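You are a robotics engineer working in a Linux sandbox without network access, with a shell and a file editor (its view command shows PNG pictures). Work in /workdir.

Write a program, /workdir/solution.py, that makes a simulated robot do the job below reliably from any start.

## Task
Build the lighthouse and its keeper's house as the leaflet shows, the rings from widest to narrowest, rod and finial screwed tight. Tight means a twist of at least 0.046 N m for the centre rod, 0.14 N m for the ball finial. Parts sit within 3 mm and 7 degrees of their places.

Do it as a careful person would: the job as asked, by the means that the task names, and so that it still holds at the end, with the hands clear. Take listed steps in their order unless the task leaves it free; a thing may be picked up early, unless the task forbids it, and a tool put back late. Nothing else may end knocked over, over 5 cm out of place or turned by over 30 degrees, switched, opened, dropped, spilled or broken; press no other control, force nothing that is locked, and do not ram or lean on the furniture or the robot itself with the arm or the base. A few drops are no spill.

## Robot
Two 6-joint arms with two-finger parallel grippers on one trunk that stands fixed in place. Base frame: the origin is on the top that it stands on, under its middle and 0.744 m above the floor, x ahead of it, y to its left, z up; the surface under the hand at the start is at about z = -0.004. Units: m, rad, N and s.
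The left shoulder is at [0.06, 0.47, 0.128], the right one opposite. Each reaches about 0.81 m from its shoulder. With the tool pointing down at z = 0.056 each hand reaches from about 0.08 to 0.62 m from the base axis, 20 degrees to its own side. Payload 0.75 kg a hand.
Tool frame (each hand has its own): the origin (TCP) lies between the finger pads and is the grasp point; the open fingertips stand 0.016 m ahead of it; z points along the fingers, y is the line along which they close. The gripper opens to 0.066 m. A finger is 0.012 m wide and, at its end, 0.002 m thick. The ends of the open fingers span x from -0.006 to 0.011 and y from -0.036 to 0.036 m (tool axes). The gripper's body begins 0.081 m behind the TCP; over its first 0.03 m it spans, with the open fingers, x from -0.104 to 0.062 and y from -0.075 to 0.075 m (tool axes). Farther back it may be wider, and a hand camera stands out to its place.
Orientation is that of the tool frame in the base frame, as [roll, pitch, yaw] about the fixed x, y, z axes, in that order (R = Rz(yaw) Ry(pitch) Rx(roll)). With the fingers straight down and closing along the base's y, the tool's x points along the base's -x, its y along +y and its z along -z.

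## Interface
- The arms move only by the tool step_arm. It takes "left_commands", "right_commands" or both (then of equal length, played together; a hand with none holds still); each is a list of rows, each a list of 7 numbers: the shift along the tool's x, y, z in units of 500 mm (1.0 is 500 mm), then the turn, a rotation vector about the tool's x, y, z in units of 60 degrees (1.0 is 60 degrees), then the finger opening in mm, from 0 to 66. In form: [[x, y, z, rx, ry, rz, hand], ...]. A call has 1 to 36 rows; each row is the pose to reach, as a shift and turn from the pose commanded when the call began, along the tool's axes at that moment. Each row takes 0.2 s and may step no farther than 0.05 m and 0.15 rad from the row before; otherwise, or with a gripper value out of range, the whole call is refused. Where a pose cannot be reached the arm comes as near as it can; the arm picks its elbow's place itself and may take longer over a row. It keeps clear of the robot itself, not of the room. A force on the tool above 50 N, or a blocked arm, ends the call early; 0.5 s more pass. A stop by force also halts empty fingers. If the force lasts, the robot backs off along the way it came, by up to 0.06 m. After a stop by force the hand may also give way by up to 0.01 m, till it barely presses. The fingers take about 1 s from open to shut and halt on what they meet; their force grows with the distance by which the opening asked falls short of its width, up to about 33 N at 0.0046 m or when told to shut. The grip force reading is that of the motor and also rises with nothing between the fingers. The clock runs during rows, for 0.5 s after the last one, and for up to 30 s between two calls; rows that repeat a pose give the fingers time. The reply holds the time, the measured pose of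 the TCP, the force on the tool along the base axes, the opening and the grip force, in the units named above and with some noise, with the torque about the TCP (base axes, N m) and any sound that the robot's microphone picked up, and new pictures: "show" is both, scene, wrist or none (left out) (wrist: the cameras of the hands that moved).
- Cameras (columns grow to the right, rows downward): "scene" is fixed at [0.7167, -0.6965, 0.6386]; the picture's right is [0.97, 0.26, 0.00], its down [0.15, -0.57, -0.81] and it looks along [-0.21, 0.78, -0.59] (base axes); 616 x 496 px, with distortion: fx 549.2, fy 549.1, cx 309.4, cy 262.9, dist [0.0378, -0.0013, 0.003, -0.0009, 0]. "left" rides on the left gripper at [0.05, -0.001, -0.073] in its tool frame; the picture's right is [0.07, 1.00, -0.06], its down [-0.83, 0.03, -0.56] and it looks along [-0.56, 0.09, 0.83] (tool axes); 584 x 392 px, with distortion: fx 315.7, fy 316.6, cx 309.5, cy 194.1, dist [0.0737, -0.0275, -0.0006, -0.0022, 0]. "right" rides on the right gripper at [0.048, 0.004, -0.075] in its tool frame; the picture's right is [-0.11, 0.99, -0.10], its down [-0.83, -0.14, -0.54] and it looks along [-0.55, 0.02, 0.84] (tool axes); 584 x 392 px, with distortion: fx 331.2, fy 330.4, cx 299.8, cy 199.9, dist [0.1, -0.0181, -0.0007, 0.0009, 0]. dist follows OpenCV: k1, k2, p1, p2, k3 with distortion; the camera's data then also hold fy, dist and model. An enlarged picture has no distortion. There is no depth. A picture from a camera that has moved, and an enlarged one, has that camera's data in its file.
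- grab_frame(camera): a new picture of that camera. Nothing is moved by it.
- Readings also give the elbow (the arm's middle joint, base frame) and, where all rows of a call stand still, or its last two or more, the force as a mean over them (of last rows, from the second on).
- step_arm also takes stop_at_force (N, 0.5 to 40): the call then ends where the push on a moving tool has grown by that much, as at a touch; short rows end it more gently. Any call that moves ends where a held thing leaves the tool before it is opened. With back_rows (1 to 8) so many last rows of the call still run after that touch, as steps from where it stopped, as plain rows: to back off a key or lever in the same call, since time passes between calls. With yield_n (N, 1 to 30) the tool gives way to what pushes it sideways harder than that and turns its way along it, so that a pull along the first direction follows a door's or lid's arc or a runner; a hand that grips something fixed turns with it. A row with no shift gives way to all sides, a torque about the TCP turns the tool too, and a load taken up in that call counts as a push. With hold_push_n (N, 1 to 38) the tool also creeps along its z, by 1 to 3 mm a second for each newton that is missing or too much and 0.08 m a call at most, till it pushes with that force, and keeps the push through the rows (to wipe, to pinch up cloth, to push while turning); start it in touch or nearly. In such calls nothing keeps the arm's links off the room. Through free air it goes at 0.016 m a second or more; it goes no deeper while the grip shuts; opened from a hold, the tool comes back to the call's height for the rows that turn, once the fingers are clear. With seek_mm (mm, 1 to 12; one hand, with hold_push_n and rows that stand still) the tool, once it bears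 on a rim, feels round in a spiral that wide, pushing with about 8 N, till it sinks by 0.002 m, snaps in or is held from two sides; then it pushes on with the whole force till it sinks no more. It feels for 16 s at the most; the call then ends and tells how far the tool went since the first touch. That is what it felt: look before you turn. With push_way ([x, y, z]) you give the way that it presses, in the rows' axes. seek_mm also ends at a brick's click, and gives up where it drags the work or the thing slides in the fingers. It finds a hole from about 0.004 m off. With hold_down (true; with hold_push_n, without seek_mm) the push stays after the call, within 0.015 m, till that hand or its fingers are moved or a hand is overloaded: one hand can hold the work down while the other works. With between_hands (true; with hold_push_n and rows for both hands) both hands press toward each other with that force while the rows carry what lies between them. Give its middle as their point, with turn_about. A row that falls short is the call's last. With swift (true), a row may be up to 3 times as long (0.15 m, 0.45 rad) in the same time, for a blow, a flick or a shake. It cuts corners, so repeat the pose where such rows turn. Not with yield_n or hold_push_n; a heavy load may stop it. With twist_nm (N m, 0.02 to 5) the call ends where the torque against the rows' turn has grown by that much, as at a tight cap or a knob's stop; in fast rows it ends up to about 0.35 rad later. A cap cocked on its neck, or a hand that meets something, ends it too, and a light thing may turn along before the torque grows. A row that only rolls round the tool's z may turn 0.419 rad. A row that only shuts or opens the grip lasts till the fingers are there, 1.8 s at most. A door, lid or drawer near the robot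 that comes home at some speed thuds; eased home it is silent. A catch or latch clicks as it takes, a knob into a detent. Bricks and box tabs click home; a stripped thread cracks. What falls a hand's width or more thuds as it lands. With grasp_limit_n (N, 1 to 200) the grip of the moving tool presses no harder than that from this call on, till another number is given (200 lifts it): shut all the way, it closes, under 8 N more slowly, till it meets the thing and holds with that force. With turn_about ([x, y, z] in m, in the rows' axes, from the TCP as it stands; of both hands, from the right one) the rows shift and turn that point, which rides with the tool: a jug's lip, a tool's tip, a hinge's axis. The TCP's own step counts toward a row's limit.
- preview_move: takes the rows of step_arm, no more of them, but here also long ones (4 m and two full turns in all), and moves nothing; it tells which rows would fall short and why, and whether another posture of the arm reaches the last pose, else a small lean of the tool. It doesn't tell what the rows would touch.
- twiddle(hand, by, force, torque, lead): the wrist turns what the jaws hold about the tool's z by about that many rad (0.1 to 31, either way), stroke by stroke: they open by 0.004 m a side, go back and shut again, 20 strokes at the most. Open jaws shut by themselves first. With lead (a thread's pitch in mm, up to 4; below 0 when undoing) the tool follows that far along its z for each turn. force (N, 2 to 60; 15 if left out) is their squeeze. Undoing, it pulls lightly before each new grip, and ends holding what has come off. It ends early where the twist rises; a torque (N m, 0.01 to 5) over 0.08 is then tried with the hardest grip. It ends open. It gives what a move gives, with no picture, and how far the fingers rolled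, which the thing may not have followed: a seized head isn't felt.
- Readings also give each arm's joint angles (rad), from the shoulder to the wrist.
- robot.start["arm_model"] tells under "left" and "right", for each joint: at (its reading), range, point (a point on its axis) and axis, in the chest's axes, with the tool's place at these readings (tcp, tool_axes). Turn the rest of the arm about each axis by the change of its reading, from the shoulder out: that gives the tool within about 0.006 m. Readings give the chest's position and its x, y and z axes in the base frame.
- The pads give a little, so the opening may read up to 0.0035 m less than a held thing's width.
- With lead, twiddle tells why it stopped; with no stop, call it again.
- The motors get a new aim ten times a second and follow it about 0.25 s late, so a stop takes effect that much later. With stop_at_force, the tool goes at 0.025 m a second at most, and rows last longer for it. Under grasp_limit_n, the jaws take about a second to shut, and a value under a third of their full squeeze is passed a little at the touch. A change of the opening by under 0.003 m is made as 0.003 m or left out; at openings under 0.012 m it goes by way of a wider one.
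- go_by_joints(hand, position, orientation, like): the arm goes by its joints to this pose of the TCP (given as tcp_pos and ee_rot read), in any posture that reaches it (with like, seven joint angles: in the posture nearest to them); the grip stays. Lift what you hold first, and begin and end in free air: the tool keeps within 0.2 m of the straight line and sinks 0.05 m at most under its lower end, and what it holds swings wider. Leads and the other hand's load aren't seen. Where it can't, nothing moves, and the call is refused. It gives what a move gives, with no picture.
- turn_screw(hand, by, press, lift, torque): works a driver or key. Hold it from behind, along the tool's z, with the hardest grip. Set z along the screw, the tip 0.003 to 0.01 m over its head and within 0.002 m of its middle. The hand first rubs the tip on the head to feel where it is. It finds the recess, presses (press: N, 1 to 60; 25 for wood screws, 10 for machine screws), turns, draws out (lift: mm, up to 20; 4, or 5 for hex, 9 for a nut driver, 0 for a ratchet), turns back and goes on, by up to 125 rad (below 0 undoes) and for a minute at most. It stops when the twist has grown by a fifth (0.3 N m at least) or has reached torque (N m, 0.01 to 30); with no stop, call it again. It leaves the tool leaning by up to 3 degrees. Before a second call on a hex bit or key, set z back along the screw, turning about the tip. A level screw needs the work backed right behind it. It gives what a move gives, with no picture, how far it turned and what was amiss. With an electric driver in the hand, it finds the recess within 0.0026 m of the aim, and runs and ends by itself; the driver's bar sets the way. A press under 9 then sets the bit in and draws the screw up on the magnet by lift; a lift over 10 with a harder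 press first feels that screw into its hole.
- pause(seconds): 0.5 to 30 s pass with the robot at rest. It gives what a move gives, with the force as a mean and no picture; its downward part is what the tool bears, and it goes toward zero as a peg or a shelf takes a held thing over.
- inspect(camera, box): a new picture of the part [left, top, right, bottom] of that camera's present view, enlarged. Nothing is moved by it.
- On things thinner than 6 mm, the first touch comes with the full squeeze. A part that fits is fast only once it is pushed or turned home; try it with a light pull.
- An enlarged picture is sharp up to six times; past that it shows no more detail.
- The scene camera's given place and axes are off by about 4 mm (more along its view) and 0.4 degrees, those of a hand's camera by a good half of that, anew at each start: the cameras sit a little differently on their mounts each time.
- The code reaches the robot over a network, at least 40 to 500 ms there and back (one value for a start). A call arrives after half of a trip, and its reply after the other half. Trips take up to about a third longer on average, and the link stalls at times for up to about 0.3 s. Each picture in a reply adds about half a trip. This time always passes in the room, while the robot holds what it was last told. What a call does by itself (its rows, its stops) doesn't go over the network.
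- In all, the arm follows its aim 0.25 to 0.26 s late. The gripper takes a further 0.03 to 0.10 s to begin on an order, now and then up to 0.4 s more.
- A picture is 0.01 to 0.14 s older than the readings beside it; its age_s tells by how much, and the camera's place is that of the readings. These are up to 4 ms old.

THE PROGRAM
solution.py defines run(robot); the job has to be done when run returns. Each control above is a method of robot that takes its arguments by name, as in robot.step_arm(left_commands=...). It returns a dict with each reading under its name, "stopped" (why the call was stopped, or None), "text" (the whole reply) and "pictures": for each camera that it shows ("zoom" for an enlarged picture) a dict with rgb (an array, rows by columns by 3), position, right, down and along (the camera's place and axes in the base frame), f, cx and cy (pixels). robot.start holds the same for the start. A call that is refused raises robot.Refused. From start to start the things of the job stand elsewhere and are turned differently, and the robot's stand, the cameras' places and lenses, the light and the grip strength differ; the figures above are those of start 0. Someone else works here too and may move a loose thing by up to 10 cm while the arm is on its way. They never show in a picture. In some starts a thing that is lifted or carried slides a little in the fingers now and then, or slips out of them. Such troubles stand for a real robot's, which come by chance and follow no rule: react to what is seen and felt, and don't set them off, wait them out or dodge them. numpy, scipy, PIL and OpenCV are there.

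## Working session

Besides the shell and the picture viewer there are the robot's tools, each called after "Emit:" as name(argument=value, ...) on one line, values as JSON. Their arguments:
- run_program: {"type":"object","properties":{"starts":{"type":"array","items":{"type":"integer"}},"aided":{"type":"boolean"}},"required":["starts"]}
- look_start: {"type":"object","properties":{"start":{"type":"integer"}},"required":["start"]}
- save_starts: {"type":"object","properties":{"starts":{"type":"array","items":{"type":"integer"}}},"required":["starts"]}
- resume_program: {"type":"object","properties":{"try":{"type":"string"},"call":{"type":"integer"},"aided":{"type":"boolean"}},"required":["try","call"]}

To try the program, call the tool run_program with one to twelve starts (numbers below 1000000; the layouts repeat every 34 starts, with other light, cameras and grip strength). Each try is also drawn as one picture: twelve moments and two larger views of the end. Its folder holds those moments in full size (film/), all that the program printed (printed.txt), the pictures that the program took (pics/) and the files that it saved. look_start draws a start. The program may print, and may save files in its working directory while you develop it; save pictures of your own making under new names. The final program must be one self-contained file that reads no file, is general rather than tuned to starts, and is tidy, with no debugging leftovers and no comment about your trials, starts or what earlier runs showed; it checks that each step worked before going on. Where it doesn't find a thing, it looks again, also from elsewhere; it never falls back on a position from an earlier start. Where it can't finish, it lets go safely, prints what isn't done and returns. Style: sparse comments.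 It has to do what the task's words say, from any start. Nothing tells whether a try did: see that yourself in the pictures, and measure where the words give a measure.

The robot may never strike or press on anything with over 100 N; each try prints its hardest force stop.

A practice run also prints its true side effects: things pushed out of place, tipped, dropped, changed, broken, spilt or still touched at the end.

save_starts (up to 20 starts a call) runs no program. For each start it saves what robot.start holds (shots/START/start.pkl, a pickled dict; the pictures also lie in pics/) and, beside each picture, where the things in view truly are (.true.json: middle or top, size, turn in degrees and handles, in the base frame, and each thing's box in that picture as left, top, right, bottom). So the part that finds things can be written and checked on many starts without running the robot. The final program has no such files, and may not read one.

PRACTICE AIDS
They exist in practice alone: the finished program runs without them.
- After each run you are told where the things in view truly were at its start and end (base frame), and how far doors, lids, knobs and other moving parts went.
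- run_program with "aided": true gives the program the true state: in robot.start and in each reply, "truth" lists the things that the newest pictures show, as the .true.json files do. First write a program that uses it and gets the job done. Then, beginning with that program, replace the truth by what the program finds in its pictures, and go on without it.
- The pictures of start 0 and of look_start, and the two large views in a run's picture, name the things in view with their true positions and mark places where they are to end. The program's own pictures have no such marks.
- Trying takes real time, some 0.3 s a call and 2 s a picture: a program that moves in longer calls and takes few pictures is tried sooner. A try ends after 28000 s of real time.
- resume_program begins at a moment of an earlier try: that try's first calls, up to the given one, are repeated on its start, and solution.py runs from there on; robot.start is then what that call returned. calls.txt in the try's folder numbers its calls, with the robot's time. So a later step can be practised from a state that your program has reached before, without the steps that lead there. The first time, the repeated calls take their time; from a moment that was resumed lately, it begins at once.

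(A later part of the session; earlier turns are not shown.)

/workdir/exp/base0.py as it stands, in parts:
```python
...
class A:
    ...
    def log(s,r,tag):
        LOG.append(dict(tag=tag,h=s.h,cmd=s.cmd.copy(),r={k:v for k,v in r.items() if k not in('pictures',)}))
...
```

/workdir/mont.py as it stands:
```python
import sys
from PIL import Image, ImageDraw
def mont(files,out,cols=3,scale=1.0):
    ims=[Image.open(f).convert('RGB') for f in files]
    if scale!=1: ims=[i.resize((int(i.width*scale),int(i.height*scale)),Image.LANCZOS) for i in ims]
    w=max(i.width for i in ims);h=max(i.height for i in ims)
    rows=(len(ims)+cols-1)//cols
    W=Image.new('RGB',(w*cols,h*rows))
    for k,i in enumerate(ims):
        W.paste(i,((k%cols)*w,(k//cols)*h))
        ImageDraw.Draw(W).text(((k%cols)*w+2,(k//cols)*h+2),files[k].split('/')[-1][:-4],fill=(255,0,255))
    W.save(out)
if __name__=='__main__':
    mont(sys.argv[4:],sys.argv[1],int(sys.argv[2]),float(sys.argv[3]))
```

```bash
cd /workdir; cat > kin.py <<'EOF'
import numpy as np
from scipy.spatial.transform import Rotation as Rot
def rot(ax,a):
    return Rot.from_rotvec(np.asarray(ax,float)*a).as_matrix()
class Kin:
    def __init__(s,m,chest=np.array([0,0,0.128])):
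        idx=[0,1,3,4,5,6]
        s.at=np.array(m['at'])[idx];s.pt=np.array(m['point'])[idx]+chest;s.ax=np.array(m['axis'])[idx]
        s.ax/=np.linalg.norm(s.ax,axis=1)[:,None]
        s.T0=np.eye(4);s.T0[:3,3]=np.array(m['tcp'])+chest
        s.T0[:3,:3]=Rot.from_matrix(np.array(m['tool_axes']).T).as_matrix()
    def fk(s,q):
        R=np.eye(3);t=np.zeros(3);P=[];Ax=[]
        for i in range(6):
            P.append(R@s.pt[i]+t);Ax.append(R@s.ax[i])
            Ri=rot(s.ax[i],q[i]-s.at[i]);t=R@(s.pt[i]-Ri@s.pt[i])+t;R=R@Ri
        T=np.eye(4);T[:3,:3]=R@s.T0[:3,:3];T[:3,3]=R@s.T0[:3,3]+t
        P=np.array(P);Ax=np.array(Ax)
        J=np.vstack([np.cross(Ax,T[:3,3]-P).T,Ax.T])
        return T,J,P,Ax
    def ik(s,T,q):
        q=np.array(q,float)
        for k in range(30):
            F,J,_,_=s.fk(q)
            e=np.r_[T[:3,3]-F[:3,3],Rot.from_matrix(T[:3,:3]@F[:3,:3].T).as_rotvec()]
            q+=np.linalg.solve(J.T@J+1e-6*np.eye(6),J.T@e)
            if np.abs(e).max()<1e-7:break
        return q
def meas(r,h):
    T=np.eye(4);T[:3,3]=r[h+'_tcp_pos'];T[:3,:3]=Rot.from_euler('xyz',r[h+'_ee_rot']).as_matrix();return T
EOF
python3 -c "
import pickle,numpy as np
from kin import *
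np.set_printoptions(precision=1,suppress=True,linewidth=200)
L=pickle.load(open('runs/004_start2/log.pkl','rb'))
K=Kin(pickle.load(open('shots/2/start.pkl','rb'))['arm_model']['left'])
for k,e in enumerate(L):
    if k>101 and e['tag']=='pause' and k>115: continue
    if k<101 and k%2==0 and k>5: continue
    r=e['r'];q=np.array(r['left_joint angles'])[[0,1,3,4,5,6]]
    M=meas(r,'left');qc=K.ik(e['cmd'],q);qm=K.ik(M,q)
    print(e['tag'],r['clock'],e['cmd'][:3,3]*1000,(M[:3,3]-e['cmd'][:3,3])*1000,'dq',(qm-qc)*1000,'F',r['left_contact_force'], 'fk %.1f'%(1000*np.linalg.norm(K.fk(q)[0][:3,3]-M[:3,3])))
"

```

```text
jump 1.2 [420. 200. 150.] [-1.6 -1.2 -0.1] dq [ 3.1  1.1 -1.3  2.7  4.4  4.3] F [1.3, -1.0, 6.1] fk 0.3
pause 3.0 [420. 200. 150.] [-1.3 -0.9 -0.7] dq [ 2.1  1.6 -0.   2.7  2.7  3.3] F [1.1, -2.2, 7.0] fk 0.2
pause 4.8 [420. 200. 150.] [-1.3 -0.9 -0.7] dq [ 2.1  1.6 -0.   2.7  2.7  3.3] F [2.0, -1.5, 6.7] fk 0.2
pause 6.6 [420. 200. 150.] [-1.3 -0.8 -0.8] dq [2.  1.4 0.6 2.7 2.3 3.2] F [1.2, -2.0, 6.5] fk 0.3
pause 8.4 [420. 200. 150.] [-1.3 -0.8 -0.8] dq [2.  1.4 0.6 2.7 2.3 3.2] F [2.4, -2.7, 7.8] fk 0.3
ax0 9.4 [422. 200. 150.] [-2.5  0.3 -2.4] dq [ 1.  -0.7  9.2  4.2 -0.3  1.9] F [-5.3, 2.7, 1.1] fk 0.5
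ax0 11.4 [426. 200. 150.] [-3.8  0.5 -5.4] dq [ 3.8 -0.6 19.2  0.7 -6.6  4.1] F [-14.8, 9.3, -4.4] fk 0.4
ax0 13.4 [430. 200. 150.] [-3.5 -0.8 -5.4] dq [ 5.6  1.8 15.4  0.9 -6.7  6. ] F [-14.3, 10.2, -5.2] fk 0.4
ax0 15.4 [434. 200. 150.] [-3.8 -0.4 -5.4] dq [ 5.   0.5 17.4  1.4 -6.5  5.3] F [-14.7, 10.3, -5.5] fk 0.5
ax0 17.4 [434. 200. 150.] [-1.3  0.1 -5.5] dq [ 0.9  6.7  8.1  1.4 -3.4  2.3] F [-6.3, 4.6, -1.4] fk 0.5
ax0 19.4 [430. 200. 150.] [ 0.8  0.8 -7.8] dq [-2.8 18.1 -1.6  0.9  2.7 -1.4] F [7.4, -5.4, 4.7] fk 0.6
ax0 21.4 [426. 200. 150.] [  0.7   1.2 -13.3] dq [-3.6 28.6  1.   1.2  1.8 -2.4] F [12.6, -8.4, 3.5] fk 0.1
ax0 23.4 [422. 200. 150.] [  0.8   0.5 -18.4] dq [-2.5 41.5 -1.2  1.2  2.4 -1.5] F [16.5, -10.6, 1.9] fk 0.4
ax0 25.4 [418. 200. 150.] [  1.3   1.1 -19.5] dq [-4.5 44.  -0.7  1.7  1.7 -3.6] F [16.7, -11.1, 1.8] fk 0.2
ax0 27.4 [414. 200. 150.] [  0.7   0.9 -19.1] dq [-3.5 42.5  0.6  2.1  1.8 -0.7] F [16.3, -11.6, 2.0] fk 0.1
ax0 29.4 [410. 200. 150.] [  1.1   0.7 -19.1] dq [-3.5 44.5 -1.9  1.6  3.  -0.6] F [17.2, -11.0, 1.4] fk 0.5
ax0 31.4 [406. 200. 150.] [  0.5   0.8 -18.6] dq [-3.  42.4  0.1  1.8  3.1 -0.2] F [15.9, -11.2, 1.2] fk 0.5
ax0 33.5 [406. 200. 150.] [ -1.8   0.1 -18.3] dq [ 2.  36.4  8.   0.7 -0.5  3. ] F [11.4, -9.8, 0.0] fk 0.4
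ax0 35.6 [410. 200. 150.] [ -3.4   0.2 -16.6] dq [ 4.1 26.3 17.1  0.6 -5.9  5.2] F [-6.0, 2.9, -6.9] fk 0.5
ax0 37.6 [414. 200. 150.] [ -3.5  -0.4 -11.4] dq [ 4.9 15.5 15.4  1.3 -5.3  6.1] F [-8.7, 5.9, -5.9] fk 0.4
ax0 39.6 [418. 200. 150.] [-3.1  0.2 -6.3] dq [ 3.8  3.2 16.5  0.  -7.1  5.4] F [-14.4, 10.9, -5.1] fk 0.4
ax1 41.6 [420. 202. 150.] [-2.  -0.6 -5.4] dq [ 3.   5.5  9.9  1.7 -5.5  2.1] F [-6.7, 3.3, -2.8] fk 0.6
ax1 43.6 [420. 206. 150.] [-0.7 -2.2 -5.4] dq [ 4.2 12.4 -0.4  1.7 -2.   3.3] F [4.7, -4.8, 3.7] fk 0.7
ax1 45.6 [420. 210. 150.] [-1.1 -1.2 -9.8] dq [ 3.  22.1 -0.1  1.4  2.9  4.2] F [9.0, -7.9, 4.6] fk 0.2
ax1 47.6 [420. 214. 150.] [ -0.6  -1.2 -13. ] dq [ 2.6 29.9 -0.7  0.9  2.2  3.8] F [11.8, -9.4, 4.0] fk 0.4
ax1 49.7 [420. 214. 150.] [ -0.3   1.  -14.8] dq [-2.1 30.6  4.4  1.4  0.8 -1. ] F [4.2, -3.5, -1.4] fk 0.4
ax1 51.7 [420. 210. 150.] [ -1.3   1.9 -13.8] dq [-2.2 22.3 13.4  1.  -4.3  1. ] F [-6.6, 5.4, -5.9] fk 0.3
ax1 53.7 [420. 206. 150.] [ -1.5   2.1 -10.7] dq [-1.9 13.8 15.5  0.3 -5.9 -0.5] F [-10.0, 7.0, -6.7] fk 0.6
ax1 55.7 [420. 202. 150.] [-1.8  2.8 -7.7] dq [-2.6  5.6 17.6 -0.2 -5.6 -1. ] F [-11.9, 9.6, -5.5] fk 0.3
ax1 57.7 [420. 198. 150.] [-1.8  3.  -5.6] dq [-3.1 -1.5 21.2  0.3 -9.9 -1.6] F [-13.3, 10.8, -5.1] fk 0.3
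ax1 59.7 [420. 194. 150.] [-1.5  3.  -5.8] dq [-3.6  0.8 18.3  0.8 -7.2 -2.2] F [-14.6, 11.2, -4.5] fk 0.5
ax1 61.7 [420. 190. 150.] [-1.5  2.2 -5.8] dq [-2.3  1.4 17.4  1.1 -8.3 -0.9] F [-14.1, 11.0, -4.8] fk 0.4
ax1 63.7 [420. 186. 150.] [-1.   2.4 -4.9] dq [-3.3  1.8 13.8  1.2 -5.  -1.9] F [-13.8, 11.8, -3.7] fk 0.5
ax1 65.7 [420. 186. 150.] [-1.4  0.5 -5.1] dq [ 1.2  5.8  8.2 -0.4 -2.3  2.8] F [-3.0, 2.0, 1.3] fk 0.5
ax1 67.7 [420. 190. 150.] [-0.9 -1.6 -6.3] dq [ 3.7 14.5 -1.1  0.7  1.3  4.1] F [4.9, -5.2, 5.8] fk 0.6
ax1 69.7 [420. 194. 150.] [-0.7 -2.1 -9.3] dq [ 4.6 24.2 -5.7  0.1  5.5  6. ] F [9.1, -8.5, 3.7] fk 0.4
ax1 71.7 [420. 198. 150.] [ -0.7  -1.8 -13.3] dq [ 4.  31.9 -3.7  0.2  4.4  5.3] F [11.2, -10.0, 3.2] fk 0.9
ax2 73.7 [420. 200. 152.] [ -0.8  -1.  -17.6] dq [ 2.8 35.8  5.   0.1 -3.3  4. ] F [9.1, -7.4, -1.5] fk 0.5
ax2 75.7 [420. 200. 156.] [ -1.8   0.  -21.2] dq [ 2.9 38.4 13.4 -1.1 -5.8  4.1] F [-0.2, 1.5, -7.7] fk 0.4
ax2 77.7 [420. 200. 160.] [ -1.5   0.  -21.9] dq [ 1.1 40.8 12.1  2.1 -4.4  1.8] F [-1.7, 0.6, -8.2] fk 0.6
ax2 79.7 [420. 200. 164.] [ -1.6  -0.2 -22.9] dq [ 2.3 41.6 14.3  0.5 -6.1  3.2] F [-0.2, 0.1, -8.2] fk 0.7
ax2 81.8 [420. 200. 164.] [ -2.    0.  -21.9] dq [ 1.9 40.6 12.5  1.7 -1.7  2.7] F [1.3, -2.2, -5.8] fk 0.7
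ax2 83.8 [420. 200. 160.] [ -0.3  -1.3 -17.9] dq [ 2.1 40.5 -1.2  1.5  3.4  3. ] F [14.8, -12.4, 2.5] fk 0.8
ax2 85.8 [420. 200. 156.] [ -0.5  -1.4 -17. ] dq [ 2.3 38.3 -0.7  1.9  2.4  3.3] F [14.5, -12.1, 3.7] fk 0.7
ax2 87.8 [420. 200. 152.] [ -0.5  -0.9 -16.5] dq [ 2.  36.3  0.5  0.7  1.5  3.1] F [14.9, -10.7, 2.3] fk 0.6
ax2 89.8 [420. 200. 148.] [ -1.1  -0.9 -15.5] dq [ 2.8 34.5 -0.1  0.7  3.9  3.9] F [13.4, -10.6, 3.2] fk 0.4
ax2 91.8 [420. 200. 144.] [ -0.9  -1.  -13.7] dq [ 2.4 31.6 -1.8  1.3  4.3  3.5] F [12.4, -11.2, 3.4] fk 0.9
ax2 93.8 [420. 200. 140.] [ -1.   -0.7 -13.4] dq [ 2.6 29.8 -0.1  0.1  2.8  3.9] F [12.1, -9.7, 2.5] fk 0.5
ax2 95.8 [420. 200. 136.] [ -1.1  -1.1 -11.8] dq [ 3.5 27.2 -1.4 -0.2  3.2  3.7] F [10.2, -8.7, 4.3] fk 0.4
ax2 97.9 [420. 200. 136.] [ -1.1  -0.9 -13.7] dq [ 2.9 28.7  2.7  0.5 -1.6  4.2] F [5.8, -4.8, -1.0] fk 0.6
ax2 99.9 [420. 200. 140.] [ -2.4   0.5 -17.6] dq [ 2.  30.6 13.2  0.7 -5.5  3.1] F [-2.9, 2.2, -5.9] fk 0.8
ax2 101.9 [420. 200. 144.] [ -2.6   0.6 -19. ] dq [ 2.3 32.2 15.5  0.3 -6.6  3.4] F [-2.9, 1.1, -7.3] fk 0.6
ax2 103.9 [420. 200. 148.] [ -2.1   0.2 -19.6] dq [ 2.3 34.2 14.5  0.3 -7.5  3.5] F [-3.2, 1.7, -8.0] fk 0.6
rand 106.8 [425.3 154.1 225.7] [ -0.    0.9 -26.6] dq [-4.2 45.3 11.3  8.3 11.  -1.3] F [2.3, 0.2, -5.4] fk 0.4
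pause 108.6 [425.3 154.1 225.7] [  0.5   0.9 -25.6] dq [-3.3 45.1  9.1  4.  11.6  0.3] F [1.0, -0.7, -5.8] fk 0.3
rand 110.6 [514.8 285.9 241.6] [  1.4  -4.4 -19.7] dq [ 5.  40.3 -3.3  9.   9.1 -4.2] F [15.5, -10.3, 3.5] fk 0.7
pause 112.4 [514.8 285.9 241.6] [  1.9  -3.2 -19.5] dq [ 2.5 39.8 -2.7  8.1  8.3 -4.1] F [14.4, -10.8, 3.0] fk 0.1
rand 114.4 [531.5 158.4 214.9] [-3.5 21.  -4. ] dq [    5.3 -3236.8  6385.9  -100.7 -3227.8   -14.3] F [-17.8, 10.5, -7.6] fk 0.3
pause 116.2 [531.5 158.4 214.9] [-3.1 20.3 -2.3] dq [     4.    6961.3 -13968.5    -21.3   6913.     107.2] F [-16.5, 10.7, -5.9] fk 0.5
rand 120.0 [490.4 224.9 174.9] [  2.   20.9 -10.5] dq [ -35.2    3.3   85.6  370.7   53.7 -467.7] F [7.2, -4.1, -0.7] fk 0.4
pause 121.8 [490.4 224.9 174.9] [  2.   21.2 -10.6] dq [ -37.3    3.7   85.6  364.7   56.5 -463.8] F [6.1, -4.7, 0.1] fk 0.6
rand 124.4 [507.2 311.8 200. ] [-6.8 22.1 -2.3] dq [ -21.  -123.7  196.5  -45.7 -183.2  -11.8] F [-14.3, 4.7, -5.9] fk 0.4
pause 126.2 [507.2 311.8 200. ] [-6.4 22.6 -2.3] dq [ -21.6 -121.3  192.8  -47.6 -179.5  -12. ] F [-14.9, 5.6, -6.4] fk 0.6
rand 129.2 [547.5 321.4 204.6] [-5.8 21.3  8. ] dq [ -49.3  -21.8   71.9  155.9  124.8 -242.7] F [0.8, -1.0, 6.4] fk 0.1
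pause 131.0 [547.5 321.4 204.6] [-5.7 21.6  8.3] dq [ -49.2  -21.    73.8  167.4  130.  -247. ] F [1.8, -1.2, 8.2] fk 0.6
rand 132.6 [437.6 330.4 188.3] [64.4 15.8 -1.7] dq [ -183.5    20.9   274.1  8633.2  -793.1 -8897.7] F [13.6, -1.1, -2.8] fk 0.4
pause 134.4 [437.6 330.4 188.3] [64.4 15.8 -1.8] dq [ -182.3    21.    273.1  8621.   -796.9 -8887.3] F [14.1, -1.9, -3.9] fk 0.3
rand 136.2 [535.6 383.5 166.5] [65.2 -7.4 62.1] dq [  -84.8    61.2   -12.9   905.3  -153.8 -1119. ] F [-13.3, -2.5, -2.9] fk 0.8
rand 140.1 [497.3 234.5 170.9] [38.8  8.3 27.6] dq [ -67.7 -133.8  321.8 -150.3 -736.4 -122.4] F [0.6, 0.4, -8.5] fk 0.4
rand 143.5 [501.  171.  228.2] [-7.7 17.7 34.4] dq [  48.  -432.5  726.8 -364.3 -791.6  130.4] F [-6.4, 6.9, -6.2] fk 0.4
rand 146.7 [533.9 164.6 163.7] [14.3  1.2 69.2] dq [  29.  -322.6  492.4 -348.9 -688.5   97.8] F [-12.5, 9.2, -2.7] fk 0.3
rand 150.9 [523.5 207.7 126.8] [50.7 -7.3 70.2] dq [  -60.6   -48.2    83.1   875.6  -364.6 -1228.4] F [3.4, -2.0, 3.6] fk 0.6
rand 154.6 [431.8 295.1 158.8] [72.8 12.1  0.1] dq [-120.   -30.9  232.9  256.3 -736.1 -592.8] F [13.5, -3.5, -1.8] fk 0.7
rand 158.2 [542.5 241.3 133.7] [47.8 -5.2 76. ] dq [ -23.5 -196.2  248.4 -108.2 -632.1 -150. ] F [-14.5, 8.3, -3.1] fk 0.3
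rand 162.4 [477.2 388.6 185. ] [71.8  5.2 31.6] dq [-202.9  424.  -158.8 -499.1 -902.2  262.5] F [2.2, -0.5, 6.7] fk 0.7
rand 165.8 [549.4 387.2 179.8] [58.2 -7.9 56.1] dq [  -98.2   124.4   -29.3  1245.2  -105.6 -1429.2] F [-5.2, 0.0, -4.2] fk 0.5
rand 169.2 [488.8 346.4 173.9] [68.1  5.3 25.7] dq [-159.3   67.2  152.2  122.5 -850.5 -343.6] F [14.4, -2.4, -3.6] fk 0.3
rand 173.2 [541.2 178.7 214.8] [-8.9 10.  62.6] dq [  -43.9  -165.7   385.2 -1431.2   203.6  1245.3] F [-9.9, 9.2, 0.3] fk 0.4
rand 177.6 [421.9 365.9 247.6] [ 44.7  25.1 -18.3] dq [ -350.4   329.9   214.8 -1310.1  -386.   1256.1] F [10.8, -4.8, -5.0] fk 0.5
rand 181.8 [546.4 372.5 226.9] [-19.9  10.7  32.4] dq [ -25029.8  -93724.   184536.3 -126643.5   18136.5  -29680.4] F [-9.0, 0.2, -1.1] fk 0.5
rand 185.9 [524.2 380.9 154.6] [52.1  3.  51.8] dq [   -61.    -140.7    499.2  68516.1  -1398.4 -68786.9] F [-12.8, -0.3, 0.8] fk 0.9
rand 190.0 [541.  160.1 215.2] [-43.9  15.4  27.1] dq [  107.1  -270.7   892.9 -8577.5   308.4  8223. ] F [-8.3, 10.1, 2.3] fk 0.7
rand 193.6 [513.5 154.  218.5] [-31.6  17.6  -9.4] dq [  217.1  -744.3  1583.2 -1196.4  1362.    837.6] F [-1.7, 3.9, -5.5] fk 0.7
rand 198.3 [428.6 360.3 128.7] [119.6   1.   -8.7] dq [-78733.7   7271.5  -1976.8   9143.4  80396.9  -6610.4] F [-9.2, -0.4, 8.8] fk 0.7
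rand 202.2 [545.6 290.6 153.7] [37.4 -8.5 49.8] dq [   -8.7   -34.9   376.6  -497.5 -1233.2   108.6] F [0.5, 1.7, -10.3] fk 0.5
rand 206.0 [449.4 181.1 157.5] [ 59.6   8.5 -14.4] dq [ -198.2   544.2  -125.6  -134.  -1181.8  -667.1] F [-9.4, 4.0, 7.7] fk 0.4
rand 209.8 [525.3 290.1 157.5] [41.7 -9.4 32.3] dq [  -41.1   173.1   272.9   310.9 -1373.7  -649.2] F [-1.7, -0.2, -10.1] fk 0.6
rand 213.2 [501.4 389.8 168. ] [58.9 -4.8 34.4] dq [  -68.8   487.   -116.6   867.2 -1027.7 -1328. ] F [-11.4, -2.1, 5.3] fk 0.2
rand 217.2 [530.3 186.4 172.8] [11.5 -1.4 33.1] dq [   -5.8    83.2   395.  -2370.5  -350.   1980.4] F [-4.5, 4.3, -4.8] fk 0.8
rand 221.4 [527.  253.8 227.9] [-21.4  -1.5   4.2] dq [   174.9   -607.9   1193.5 -19760.2   1277.4  19483.4] F [0.9, -1.7, -8.1] fk 0.3
rand 226.2 [430.2 313.2 155.6] [ 91.    4.7 -17.4] dq [-169719.   -18675.3     309.9  130868.3    4775.6   44538. ] F [1.8, -2.5, 5.8] fk 0.4
rand 230.8 [436.5 366.2 127.7] [116.4  -1.2  -0.2] dq [ -288.5   850.9  -497.6  -743.1 -1188.3   200.1] F [-8.3, 1.4, 9.1] fk 0.3
rand 234.8 [483.6 394.1 220.8] [ 27.4  -8.3 -12.8] dq [  -61.9     4.3   519.4  2086.2   341.5 -2495.3] F [0.9, 0.2, -9.6] fk 0.5
rand 238.1 [532.2 370.3 186.4] [ 27.4 -15.6  50.2] dq [  27953.9    3477.9   -1943.9  -44618.8    2942.4 -179401.7] F [-12.2, 4.5, 0.8] fk 0.9
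rand 242.4 [461.1 195.7 234.4] [ -6.9   5.2 -42.7] dq [ -169.4   499.7   125.4  -668.4 -1338.   -136.4] F [-9.0, 5.8, 5.6] fk 0.3
rand 246.4 [544.6 381.4 217.3] [  3.1 -20.9  33.4] dq [  -23.8    98.6   386.6   661.1 -1468.9  -874.1] F [-0.5, -0.9, -10.7] fk 0.4
rand 250.0 [438.4 317.5 212.9] [ 43.2   5.  -47.2] dq [-34513.6   1784.4    674.9 -23847.   33560.7 -29173.3] F [10.6, -6.7, -6.8] fk 0.4
rand 254.4 [538.3 290.4 195.2] [  4.  -16.4  42.7] dq [   49.7  -219.1   544.5  5074.1 -1249.  -5548.7] F [-12.3, 4.7, -1.0] fk 0.2
rand 258.0 [488.  172.2 247.7] [-30.6  -0.3 -35.4] dq [  105.6  -120.    722.3   -19.1 -1342.7  -552.5] F [6.3, -4.4, 0.9] fk 0.7
rand 262.8 [520.4 394.6 196.7] [ 16.5 -42.2  35.7] dq [ 129.9 -444.4  789.3 -440.1 1304.8  177.5] F [-12.6, 4.9, -4.6] fk 0.4
```

```bash
cd /workdir; mkdir -p src; cat > src/a_geom.py <<'EOF'
import itertools

import cv2
import numpy as np
from scipy.spatial import ConvexHull
from scipy.spatial.transform import Rotation

MM = 0.001
DEG = np.pi / 180
EX, EY, EZ = np.eye(3)


def unit(v):
    v = np.asarray(v, float)
    return v / np.maximum(np.linalg.norm(v, axis=-1, keepdims=True), 1e-12)


def norm(v):
    return float(np.linalg.norm(v))


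def wrap(a):
    return (a + np.pi) % (2 * np.pi) - np.pi


def rot(v):
    return cv2.Rodrigues(np.asarray(v, float))[0]


def rotvec(R):
    return Rotation.from_matrix(R).as_rotvec()


def rz(a):
    c, s = np.cos(a), np.sin(a)
    return np.array([[c, -s, 0], [s, c, 0], [0, 0, 1.0]])


def ry(a):
    c, s = np.cos(a), np.sin(a)
    return np.array([[c, 0, s], [0, 1.0, 0], [-s, 0, c]])


def pose(p=(0, 0, 0), R=np.eye(3)):
    T = np.eye(4)
    T[:3, :3], T[:3, 3] = R, p
    return T


def inv(T):
    return pose(-T[:3, :3].T @ T[:3, 3], T[:3, :3].T)


def apply(T, P):
    return np.asarray(P) @ T[:3, :3].T + T[:3, 3]


def shifted(T, d):
    return pose(T[:3, 3] + d, T[:3, :3])


def nudged(T, d):
    """Shift by d[:3] and turn by d[3:] about the pose's own origin, in outer axes."""
    return pose(T[:3, 3] + d[:3], rot(d[3:6]) @ T[:3, :3])


def gap(A, B):
    """The nudge that takes A to B."""
    return np.r_[B[:3, 3] - A[:3, 3], rotvec(B[:3, :3] @ A[:3, :3].T)]


def swing(a, b):
    """The least rotation that takes direction a to direction b."""
    c = np.cross(a, b)
    if norm(c) < 1e-9:
        return np.eye(3) if a @ b > 0 else rot(unit(np.cross(a, [0.3, 0.5, 0.8])) * np.pi)
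    return rot(unit(c) * np.arctan2(norm(c), a @ b))


def angle(a, b):
    return float(np.arctan2(norm(np.cross(a, b)), a @ b))


def yaw_of(T):
    return float(np.arctan2(T[1, 0], T[0, 0]))


def hand_axes(heading, lean):
    """Fingers down, then leant so that they point towards the heading."""
    return rz(heading) @ ry(np.pi - lean)


class Chain:
    """Kinematics of one arm: waist, shoulder, elbow and a ball wrist."""

    def __init__(self, model, chest):
        use = [0, 1, 3, 4, 5, 6]
        at, points = np.array(model['at'])[use], np.array(model['point'])[use] + chest
        side = np.sign(model['axis'][0][2])
        self.sign = np.array([side, 1, 1, side, 1, side])
        self.low, self.high = np.array(model['range'])[use].T
        self.shoulder = points[1]
        upper = points[2] - points[1]
        self.upper, self.fore = norm(upper), norm(points[4] - points[2])
        self.hand = norm(np.array(model['tcp']) + chest - points[4])
        out = upper[:2] @ [np.cos(side * at[0]), np.sin(side * at[0])]
        self.crank = np.arctan2(out, upper[2]) - at[1]

    def frames(self, q):
        a = q * self.sign
        R0 = rz(a[0])
        elbow = self.shoulder + R0 @ ry(a[1] + self.crank)[:, 2] * self.upper
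        R2 = R0 @ ry(a[1] + a[2])
        wrist = elbow + R2[:, 2] * self.fore
        R3 = R2 @ rz(a[3])
        R = R3 @ ry(a[4]) @ rz(a[5])
        points = np.array([self.shoulder, self.shoulder, elbow, wrist, wrist, wrist])
        axes = np.array([EZ, R0[:, 1], R0[:, 1], R2[:, 2], R3[:, 1], R[:, 2]]) * self.sign[:, None]
        return pose(wrist + R[:, 2] * self.hand, R), points, axes

    def fk(self, q):
        return self.frames(q)[0]

    def jacobian(self, q):
        T, points, axes = self.frames(q)
        return np.vstack([np.cross(axes, T[:3, 3] - points).T, axes.T])

    def ik(self, T, margin=0.0, slack=0.0):
        """Joint angles with the elbow up and the wrist bent down, or None."""
        w = T[:3, 3] - T[:3, 2] * self.hand - self.shoulder
        d, r = norm(w), np.hypot(w[0], w[1])
        if d > self.upper + self.fore - slack or d < 0.1:
            return None
        bend = np.arccos((d * d - self.upper ** 2 - self.fore ** 2) / (2 * self.upper * self.fore))
        lift = np.arctan2(r, w[2]) - np.arctan2(self.fore * np.sin(bend), self.upper + self.fore * np.cos(bend))
        waist = np.arctan2(w[1], w[0])
        W = (rz(waist) @ ry(lift + bend)).T @ T[:3, :3]
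        q = self.sign * [waist, lift - self.crank, bend + self.crank, np.arctan2(W[1, 2], W[0, 2]),
                         np.arccos(np.clip(W[2, 2], -1, 1)), np.arctan2(W[2, 1], -W[2, 0])]
        if margin is not None and ((q < self.low + margin).any() or (q > self.high - margin).any()):
            return None
        return q
EOF
cat > /tmp/t.py <<'EOF'
exec(open('src/a_geom.py').read())
import pickle
np.set_printoptions(precision=3,suppress=True,linewidth=200)
L=pickle.load(open('runs/004_start2/log.pkl','rb'))
st=pickle.load(open('shots/2/start.pkl','rb'))
K=Chain(st['arm_model']['left'],np.array([0,0,.128]))
print(K.upper,K.fore,K.hand,K.crank)
def meas(r,h): return pose(r[h+'_tcp_pos'],Rotation.from_euler('xyz',r[h+'_ee_rot']).as_matrix())
E=[];TAU=[];D=[]
for e in L[:101]:
    r=e['r'];q=K.ik(meas(r,'left'));qc=K.ik(e['cmd'])
    D.append(q-np.array(r['left_joint angles'])[[0,1,3,4,5,6]])
    E.append(qc-q);TAU.append(K.jacobian(q).T@np.r_[r['left_contact_force'],r['left_ft_torque']])
E=np.array(E);TAU=np.array(TAU);print(np.mean(D,0)*1000,np.std(D,0)*1000)
for j in range(6):
    p=np.polyfit(E[:,j],TAU[:,j],1);print(j,p,'res',np.std(TAU[:,j]-np.polyval(p,E[:,j])),'E range',E[:,j].min()*1000,E[:,j].max()*1000,'tau',TAU[:,j].min(),TAU[:,j].max())
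EOF
python3 /tmp/t.py
```

```text
0.305871884945315 0.30008187216158194 0.1998121367685156 0.19572533383491775
[-0.014 -0.666  0.517 -1.018 -0.791  0.897] [0.621 0.767 1.01  0.703 0.929 0.855]
0 [-73.174  -0.007] res 0.2606031292765379 E range -5.571853125925563 4.461249299501979 tau -0.8193400000000004 0.6115200000000007
1 [-4.482  0.327] res 1.6894392343522695 E range -45.10777884945605 1.9334513857687252 tau -3.0264285360228804 3.6430888262755046
2 [-474.074   -3.806] res 1.2508797750915692 E range -21.215460939968178 5.734831939260054 tau -5.57658443521388 5.620655042513526
3 [-7.164  0.096] res 0.1563602525075273 E range -4.166467493068079 1.0879829232728424 tau -0.2957819942280365 0.40034973122846884
4 [418.822  -1.186] res 1.3248911453163368 E range -5.458384832488061 9.943026328792959 tau -3.7756323865686148 3.2749391078416883
5 [-7.632 -0.006] res 0.02347210155312535 E range -6.144446318218089 3.6298271981831665 tau -0.05152008379045438 0.09914315794244734
```

```bash
cd /workdir; cat >> /tmp/t.py <<'EOF'
print()
TAU=np.array([K.jacobian(K.ik(meas(e['r'],'left')))[:3].T@np.array(e['r']['left_contact_force']) for e in L[:101]])
for j in range(3):
    p=np.polyfit(E[:,j],TAU[:,j],1);print(j,p,'res',np.std(TAU[:,j]-np.polyval(p,E[:,j])),'tau',TAU[:,j].min(),TAU[:,j].max())
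X=np.c_[E,np.ones(len(E))]
for j in range(3):
    p=np.linalg.lstsq(X,TAU[:,j],rcond=None)[0];print(j,p,np.std(TAU[:,j]-X@p))
import cv2
W=np.full((900,1500,3),255,np.uint8)
QC=np.array([K.ik(e['cmd']) for e in L[:101]]);Q=QC-E
for j in range(6):
    ox,oy=(j%3)*500+250,(j//3)*450+225
    c=QC[:,j]-QC[:,j].mean();q=Q[:,j]-QC[:,j].mean()
    k=190/max(abs(c).max(),abs(q).max())
    pts=np.c_[ox+c*k,oy-q*k].astype(np.int32)
    cv2.line(W,(ox-200,oy+200),(ox+200,oy-200),(200,200,200));cv2.polylines(W,[pts],False,(255,0,0))
    for p in pts: cv2.circle(W,tuple(int(v) for v in p),2,(0,0,255),-1)
    cv2.putText(W,'j%d span %.0f mrad'%(j,190/k*1000),(ox-200,oy-200),0,0.6,(0,0,0))
cv2.imwrite('v/a.png',W)
EOF
python3 /tmp/t.py | tail -6
```

```text
0 [-80.043  -0.001] res 0.26340733396561117 tau -0.8593400000000004 0.6615200000000008
1 [5.102 0.527] res 2.015369693640653 tau -3.4305691592340706 4.083186380653128
2 [-516.191   -4.13 ] res 1.331726529486401 tau -5.9636181699064235 6.058045547386225
0 [-155.59    -1.521    5.422 -108.79    11.355   82.872   -0.02 ] 0.24253485183171566
1 [   4.938  -55.122 -183.826   73.699  155.081  -12.859   -2.386] 0.4526628263783188
2 [  37.186   68.651 -337.423  178.742  223.019  -45.496   -1.529] 0.8666215536798886
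```

View /workdir/v/a.png

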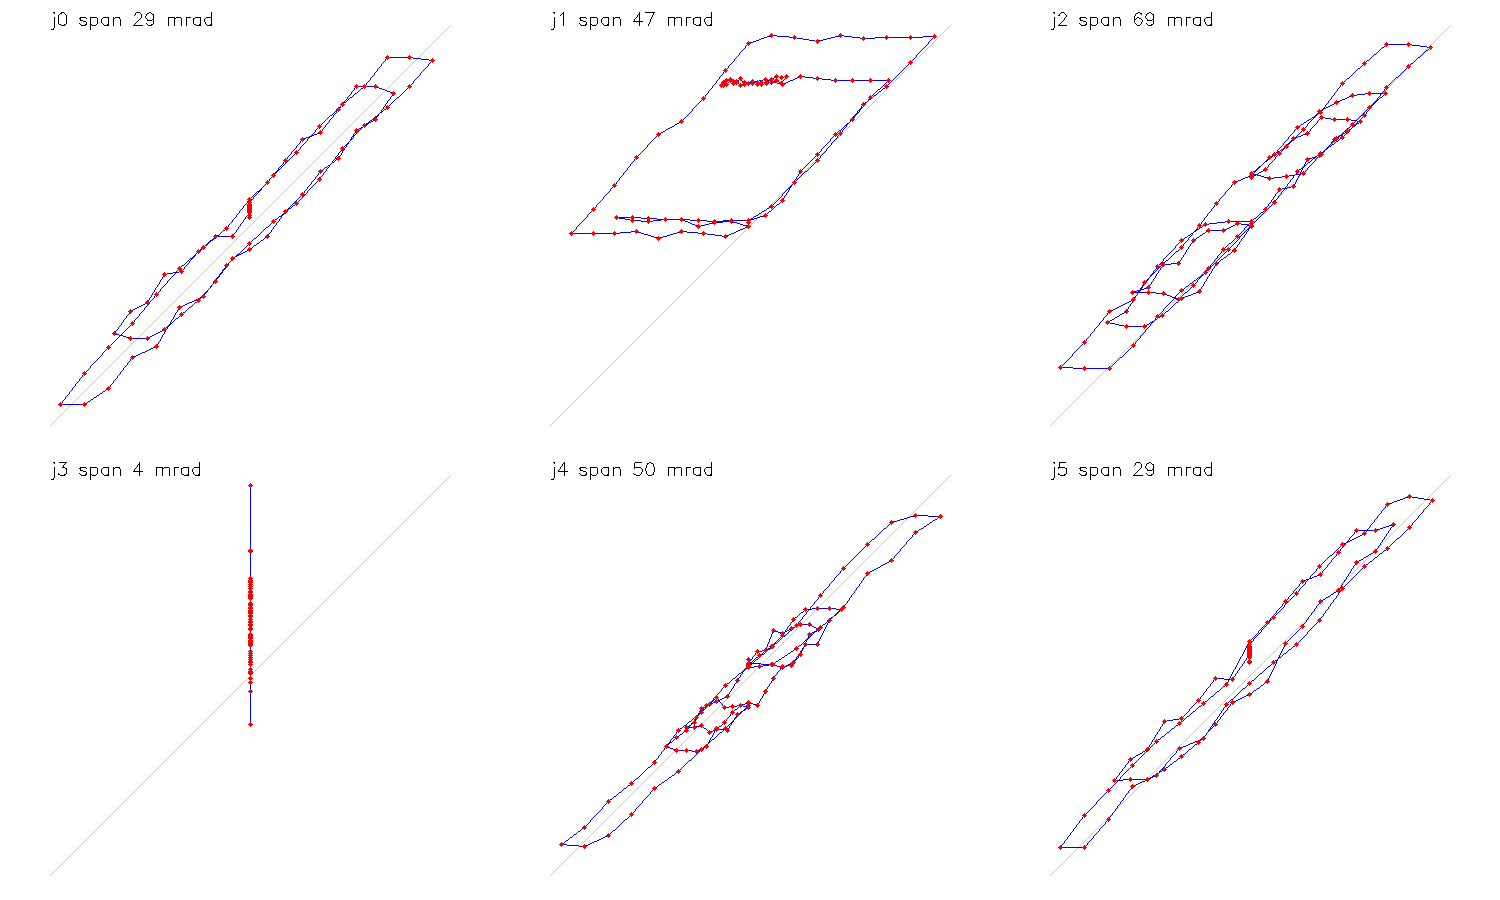

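```bash
cd /workdir; cat > /tmp/t.py <<'EOF'
exec(open('src/a_geom.py').read())
import json
def bp(f,u,v,z):
    j=json.load(open(f));d=np.array(j['along'])+np.array(j['right'])*(u-j['cx'])/j['f']+np.array(j['down'])*(v-j['cy'])/j['f']
    p=np.array(j['position']);return (p+d*(z-p[2])/d[2]).round(4)
P='runs/003_start2/pics/'
print('rod',bp(P+'010_zoom.json',1277-1232,123,0.02),bp(P+'010_zoom.json',1768-1232,376,0.02))
print('finial',bp(P+'013_zoom.json',1365-1232,836-500,0.015),'lens',bp(P+'013_zoom.json',1732-1232,710-500,0.014))
print('leaflet',bp(P+'008_zoom.json',521,440,-0.001),bp(P+'006_zoom.json',68/1.5,(1275-750)/1.5,-0.001))
for z in (0.18,0.2,0.22,0.24): print(bp(P+'004_zoom.json',343/1.5,50/1.5,z))
print(json.load(open(P+'010_zoom.json')))
EOF
python3 /tmp/t.py
cat > exp/base1.py <<'EOF'
import pickle, time
LOG=[]
class A:
    def __init__(s,robot,h):
        s.r=robot;s.h=h;s.cmd=None;s.w=66;s.K=Chain(robot.start['arm_model'][h],np.array(robot.start['chest position']))
    def log(s,r,tag):
        LOG.append(dict(tag=tag,h=s.h,cmd=s.cmd.copy(),w=s.w,r=r));s.last=r
    def jump(s,T):
        r=s.r.go_by_joints(hand=s.h,position=list(T[:3,3]),orientation=list(Rotation.from_matrix(T[:3,:3]).as_euler('xyz')))
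        s.cmd=T.copy();s.log(r,'jump');return r
    def path(s,Ts,tag='go',**kw):
        rows=[]
        for T in Ts:
            D=inv(s.cmd)@T
            rows.append([float(x) for x in [*(D[:3,3]/0.5),*(rotvec(D[:3,:3])/(60*DEG)),s.w]])
        r=s.r.step_arm(**{s.h+'_commands':rows},**kw)
        s.cmd=Ts[-1].copy();s.log(r,tag);return r
    def goq(s,q,tag='go',hold=0,**kw):
        q0=s.K.ik(s.cmd,None);n=1
        while True:
            Ts=[s.K.fk(q0+(q-q0)*k/n) for k in range(n+1)]
            g=np.array([gap(a,b) for a,b in zip(Ts,Ts[1:])])
            if np.linalg.norm(g[:,:3],axis=1).max()<0.04 and np.linalg.norm(g[:,3:],axis=1).max()<0.14: break
            n+=1
        return s.path(Ts[1:]+[Ts[-1]]*hold,tag,**kw)
    def go(s,T,tag='go',**kw): return s.goq(s.K.ik(T),tag,**kw)
def project(p,P):
    d=np.asarray(P)-p['position'];z=d@p['along']
    return np.array([p['cx']+p['f']*(d@p['right'])/z,p['cy']+p['f']*(d@p['down'])/z])
def save():
    pickle.dump(LOG,open('log.pkl','wb'))
EOF
cat src/a_geom.py exp/base1.py > solution.py; cat >> solution.py <<'EOF'
def run(robot):
    t0=time.time()
    arms={h:A(robot,h) for h in ('left','right')}
    for h,a in arms.items():
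        sg=1 if h=='left' else -1
        a.jump(pose([0.38,0.42*sg,0.22],hand_axes(0,0.2)))
    things=[(t['name'],np.array(t['centre'])) for t in robot.start['truth'] ]
    seen=set();T2=[]
    for n,c in things:
        if (n,tuple(c)) not in seen: seen.add((n,tuple(c)));T2.append((n,c))
    print(len(T2))
    rings=[t for t in T2 if t[0]=='tower ring'][:3]
    T2=[t for t in T2 if t[0] not in('tower ring','rock base')]+rings+[('finial',np.array([0.613,0.178,0.015])),('rodtop',np.array([0.545,-0.185,0.02])),('rodfoot',np.array([0.555,0.0,0.02])),('stud',np.array([0.414,-0.033,0.028])),('peg',np.array([0.405,-0.125,0.028]))]
    for h,a in arms.items():
        sg=1 if h=='left' else -1
        for n,c in T2:
            if (c[1]>-0.01)!=(h=='left'): continue
            az=np.arctan2(*(c-a.K.shoulder)[1::-1])
            for dh,l0 in ((0.0,5),(0.45*sg,40)):
                for lean in range(l0,70,5):
                    R=hand_axes(az+dh,lean*DEG)
                    T=pose(c-R[:,2]*0.055+[0,0,0.02]+R[:,0]*0.012,R)
                    if a.K.ik(T,0.05,0.008) is not None and a.K.ik(shifted(T,[0,0,0.08]),0.05,0.002) is not None: break
                else: continue
                if T[0,3]-R[0,2]*0.12<0.3 and abs(T[1,3]-R[1,2]*0.12)<0.27: continue
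                a.go(shifted(T,[0,0,0.08]),'up')
                r=a.go(T,'view '+n,show='wrist',hold=2)
                p=r['pictures'][h];uv=project(p,c)
                tr=[t for t in r.get('truth',[]) if t['name']==n and norm(np.array(t['centre'])-c)<0.005 and 'box' in t]
                if tr: b=np.array(tr[0]['box']);uv=(b[:2]+b[2:])/2
                w=150 if n in('keeper house','house roof','toy spruce','gallery','tower ring') else 130
                uv=np.clip(uv,[w,w*2/3],[584-w,392-w*2/3])
                r=robot.inspect(camera=h,box=[int(uv[0]-w),int(uv[1]-w*2/3),int(uv[0]+w),int(uv[1]+w*2/3)]);a.log(r,'zoom '+n)
                a.go(shifted(T,[0,0,0.08]),'up')
        a.go(pose([0.38,0.42*sg,0.22],hand_axes(0,0.2)))
    print(time.time()-t0)
    save()
EOF
```

```text
rod [ 0.5262 -0.2246  0.02  ] [ 0.5537 -0.0115  0.02  ]
finial [0.6358 0.1743 0.015 ] lens [0.5455 0.2481 0.014 ]
leaflet [ 0.28   0.082 -0.001] [ 0.2143 -0.3325 -0.001 ]
[-0.1288 -0.4147  0.18  ]
[-0.0811 -0.389   0.2   ]
[-0.0334 -0.3634  0.22  ]
[ 0.0144 -0.3378  0.24  ]
{'position': [1.1903, 0.2935, 0.7327], 'right': [-0.4849, 0.8745, 0.0], 'down': [0.5392, 0.299, -0.7873], 'along': [-0.6886, -0.3818, -0.6165], 'f': 3031.2, 'cx': 408.1, 'cy': -10.4, 'age_s': 0.121}
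```

```bash
cd /workdir; sed -i 's/\[0.613,0.178,0.015\]/[0.636,0.174,0.015]/; s/\[0.545,-0.185,0.02\]/[0.528,-0.21,0.02]/; s/\[0.555,0.0,0.02\]/[0.553,-0.02,0.02]/' solution.py
```

```text
(no output)
```

Emit:
run_program(starts=[2], aided=true)

```text
start 2: the program ran to its end; ended at 180 s after 112 calls; force stops 0; side effects: none; picture: runs/005_start2/film.png
truly, at the start (base frame, m): rock base middle [0.398, -0.092, 0.019], turned 76.0 degrees; tower ring middle [0.342, -0.358, 0.016], turned 115.0 degrees; tower ring middle [0.356, -0.265, 0.016], turned 25.0 degrees; tower ring middle [0.503, -0.485, 0.016], turned 12.0 degrees; tower ring middle [0.613, 0.021, 0.016], turned 165.0 degrees; tower ring middle [0.586, -0.125, 0.016], turned 164.0 degrees; tower ring middle [0.405, -0.297, 0.016], turned -141.0 degrees; tower ring middle [0.562, -0.292, 0.016], turned 79.0 degrees; gallery middle [0.359, 0.05, 0.013], turned -52.0 degrees; beacon lens middle [0.545, 0.247, 0.014], turned -121.0 degrees; lamp glazing middle [0.387, 0.166, 0.019], turned -55.0 degrees; tower roof middle [0.257, -0.523, 0.007], turned -101.0 degrees; keeper house middle [0.301, 0.135, 0.018], turned -175.0 degrees; house roof middle [0.258, -0.383, 0.016], turned 164.0 degrees; chimney middle [0.506, -0.044, 0.014], turned 122.0 degrees; toy spruce middle [0.39, -0.537, 0.027], turned 152.0 degrees
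truly, at the end (base frame, m): rock base middle [0.398, -0.092, 0.019], turned 76.0 degrees; tower ring middle [0.342, -0.358, 0.016], turned 115.0 degrees; tower ring middle [0.356, -0.265, 0.016], turned 25.0 degrees; tower ring middle [0.503, -0.485, 0.016], turned 12.0 degrees; tower ring middle [0.613, 0.021, 0.016], turned 165.0 degrees; tower ring middle [0.586, -0.125, 0.016], turned 164.0 degrees; tower ring middle [0.405, -0.297, 0.016], turned -141.0 degrees; tower ring middle [0.562, -0.292, 0.016], turned 79.0 degrees; gallery middle [0.359, 0.05, 0.013], turned -52.0 degrees; beacon lens middle [0.545, 0.247, 0.014], turned -121.0 degrees; lamp glazing middle [0.387, 0.166, 0.019], turned -55.0 degrees; tower roof middle [0.257, -0.523, 0.007], turned -101.0 degrees; keeper house middle [0.301, 0.135, 0.018], turned -175.0 degrees; house roof middle [0.258, -0.383, 0.016], turned 164.0 degrees; chimney middle [0.506, -0.044, 0.014], turned 122.0 degrees; toy spruce middle [0.39, -0.537, 0.027], turned 152.0 degrees
16
134.77606558799744
```

```bash
cd /workdir; ls runs/005_start2/pics/*zoom.png | wc -l; python3 mont.py v/a.png 4 0.8 $(ls runs/005_start2/pics/*zoom.png | head -16);python3 mont.py v/b.png 4 0.8 $(ls runs/005_start2/pics/*zoom.png | tail -n +17)
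```

```text
27
```

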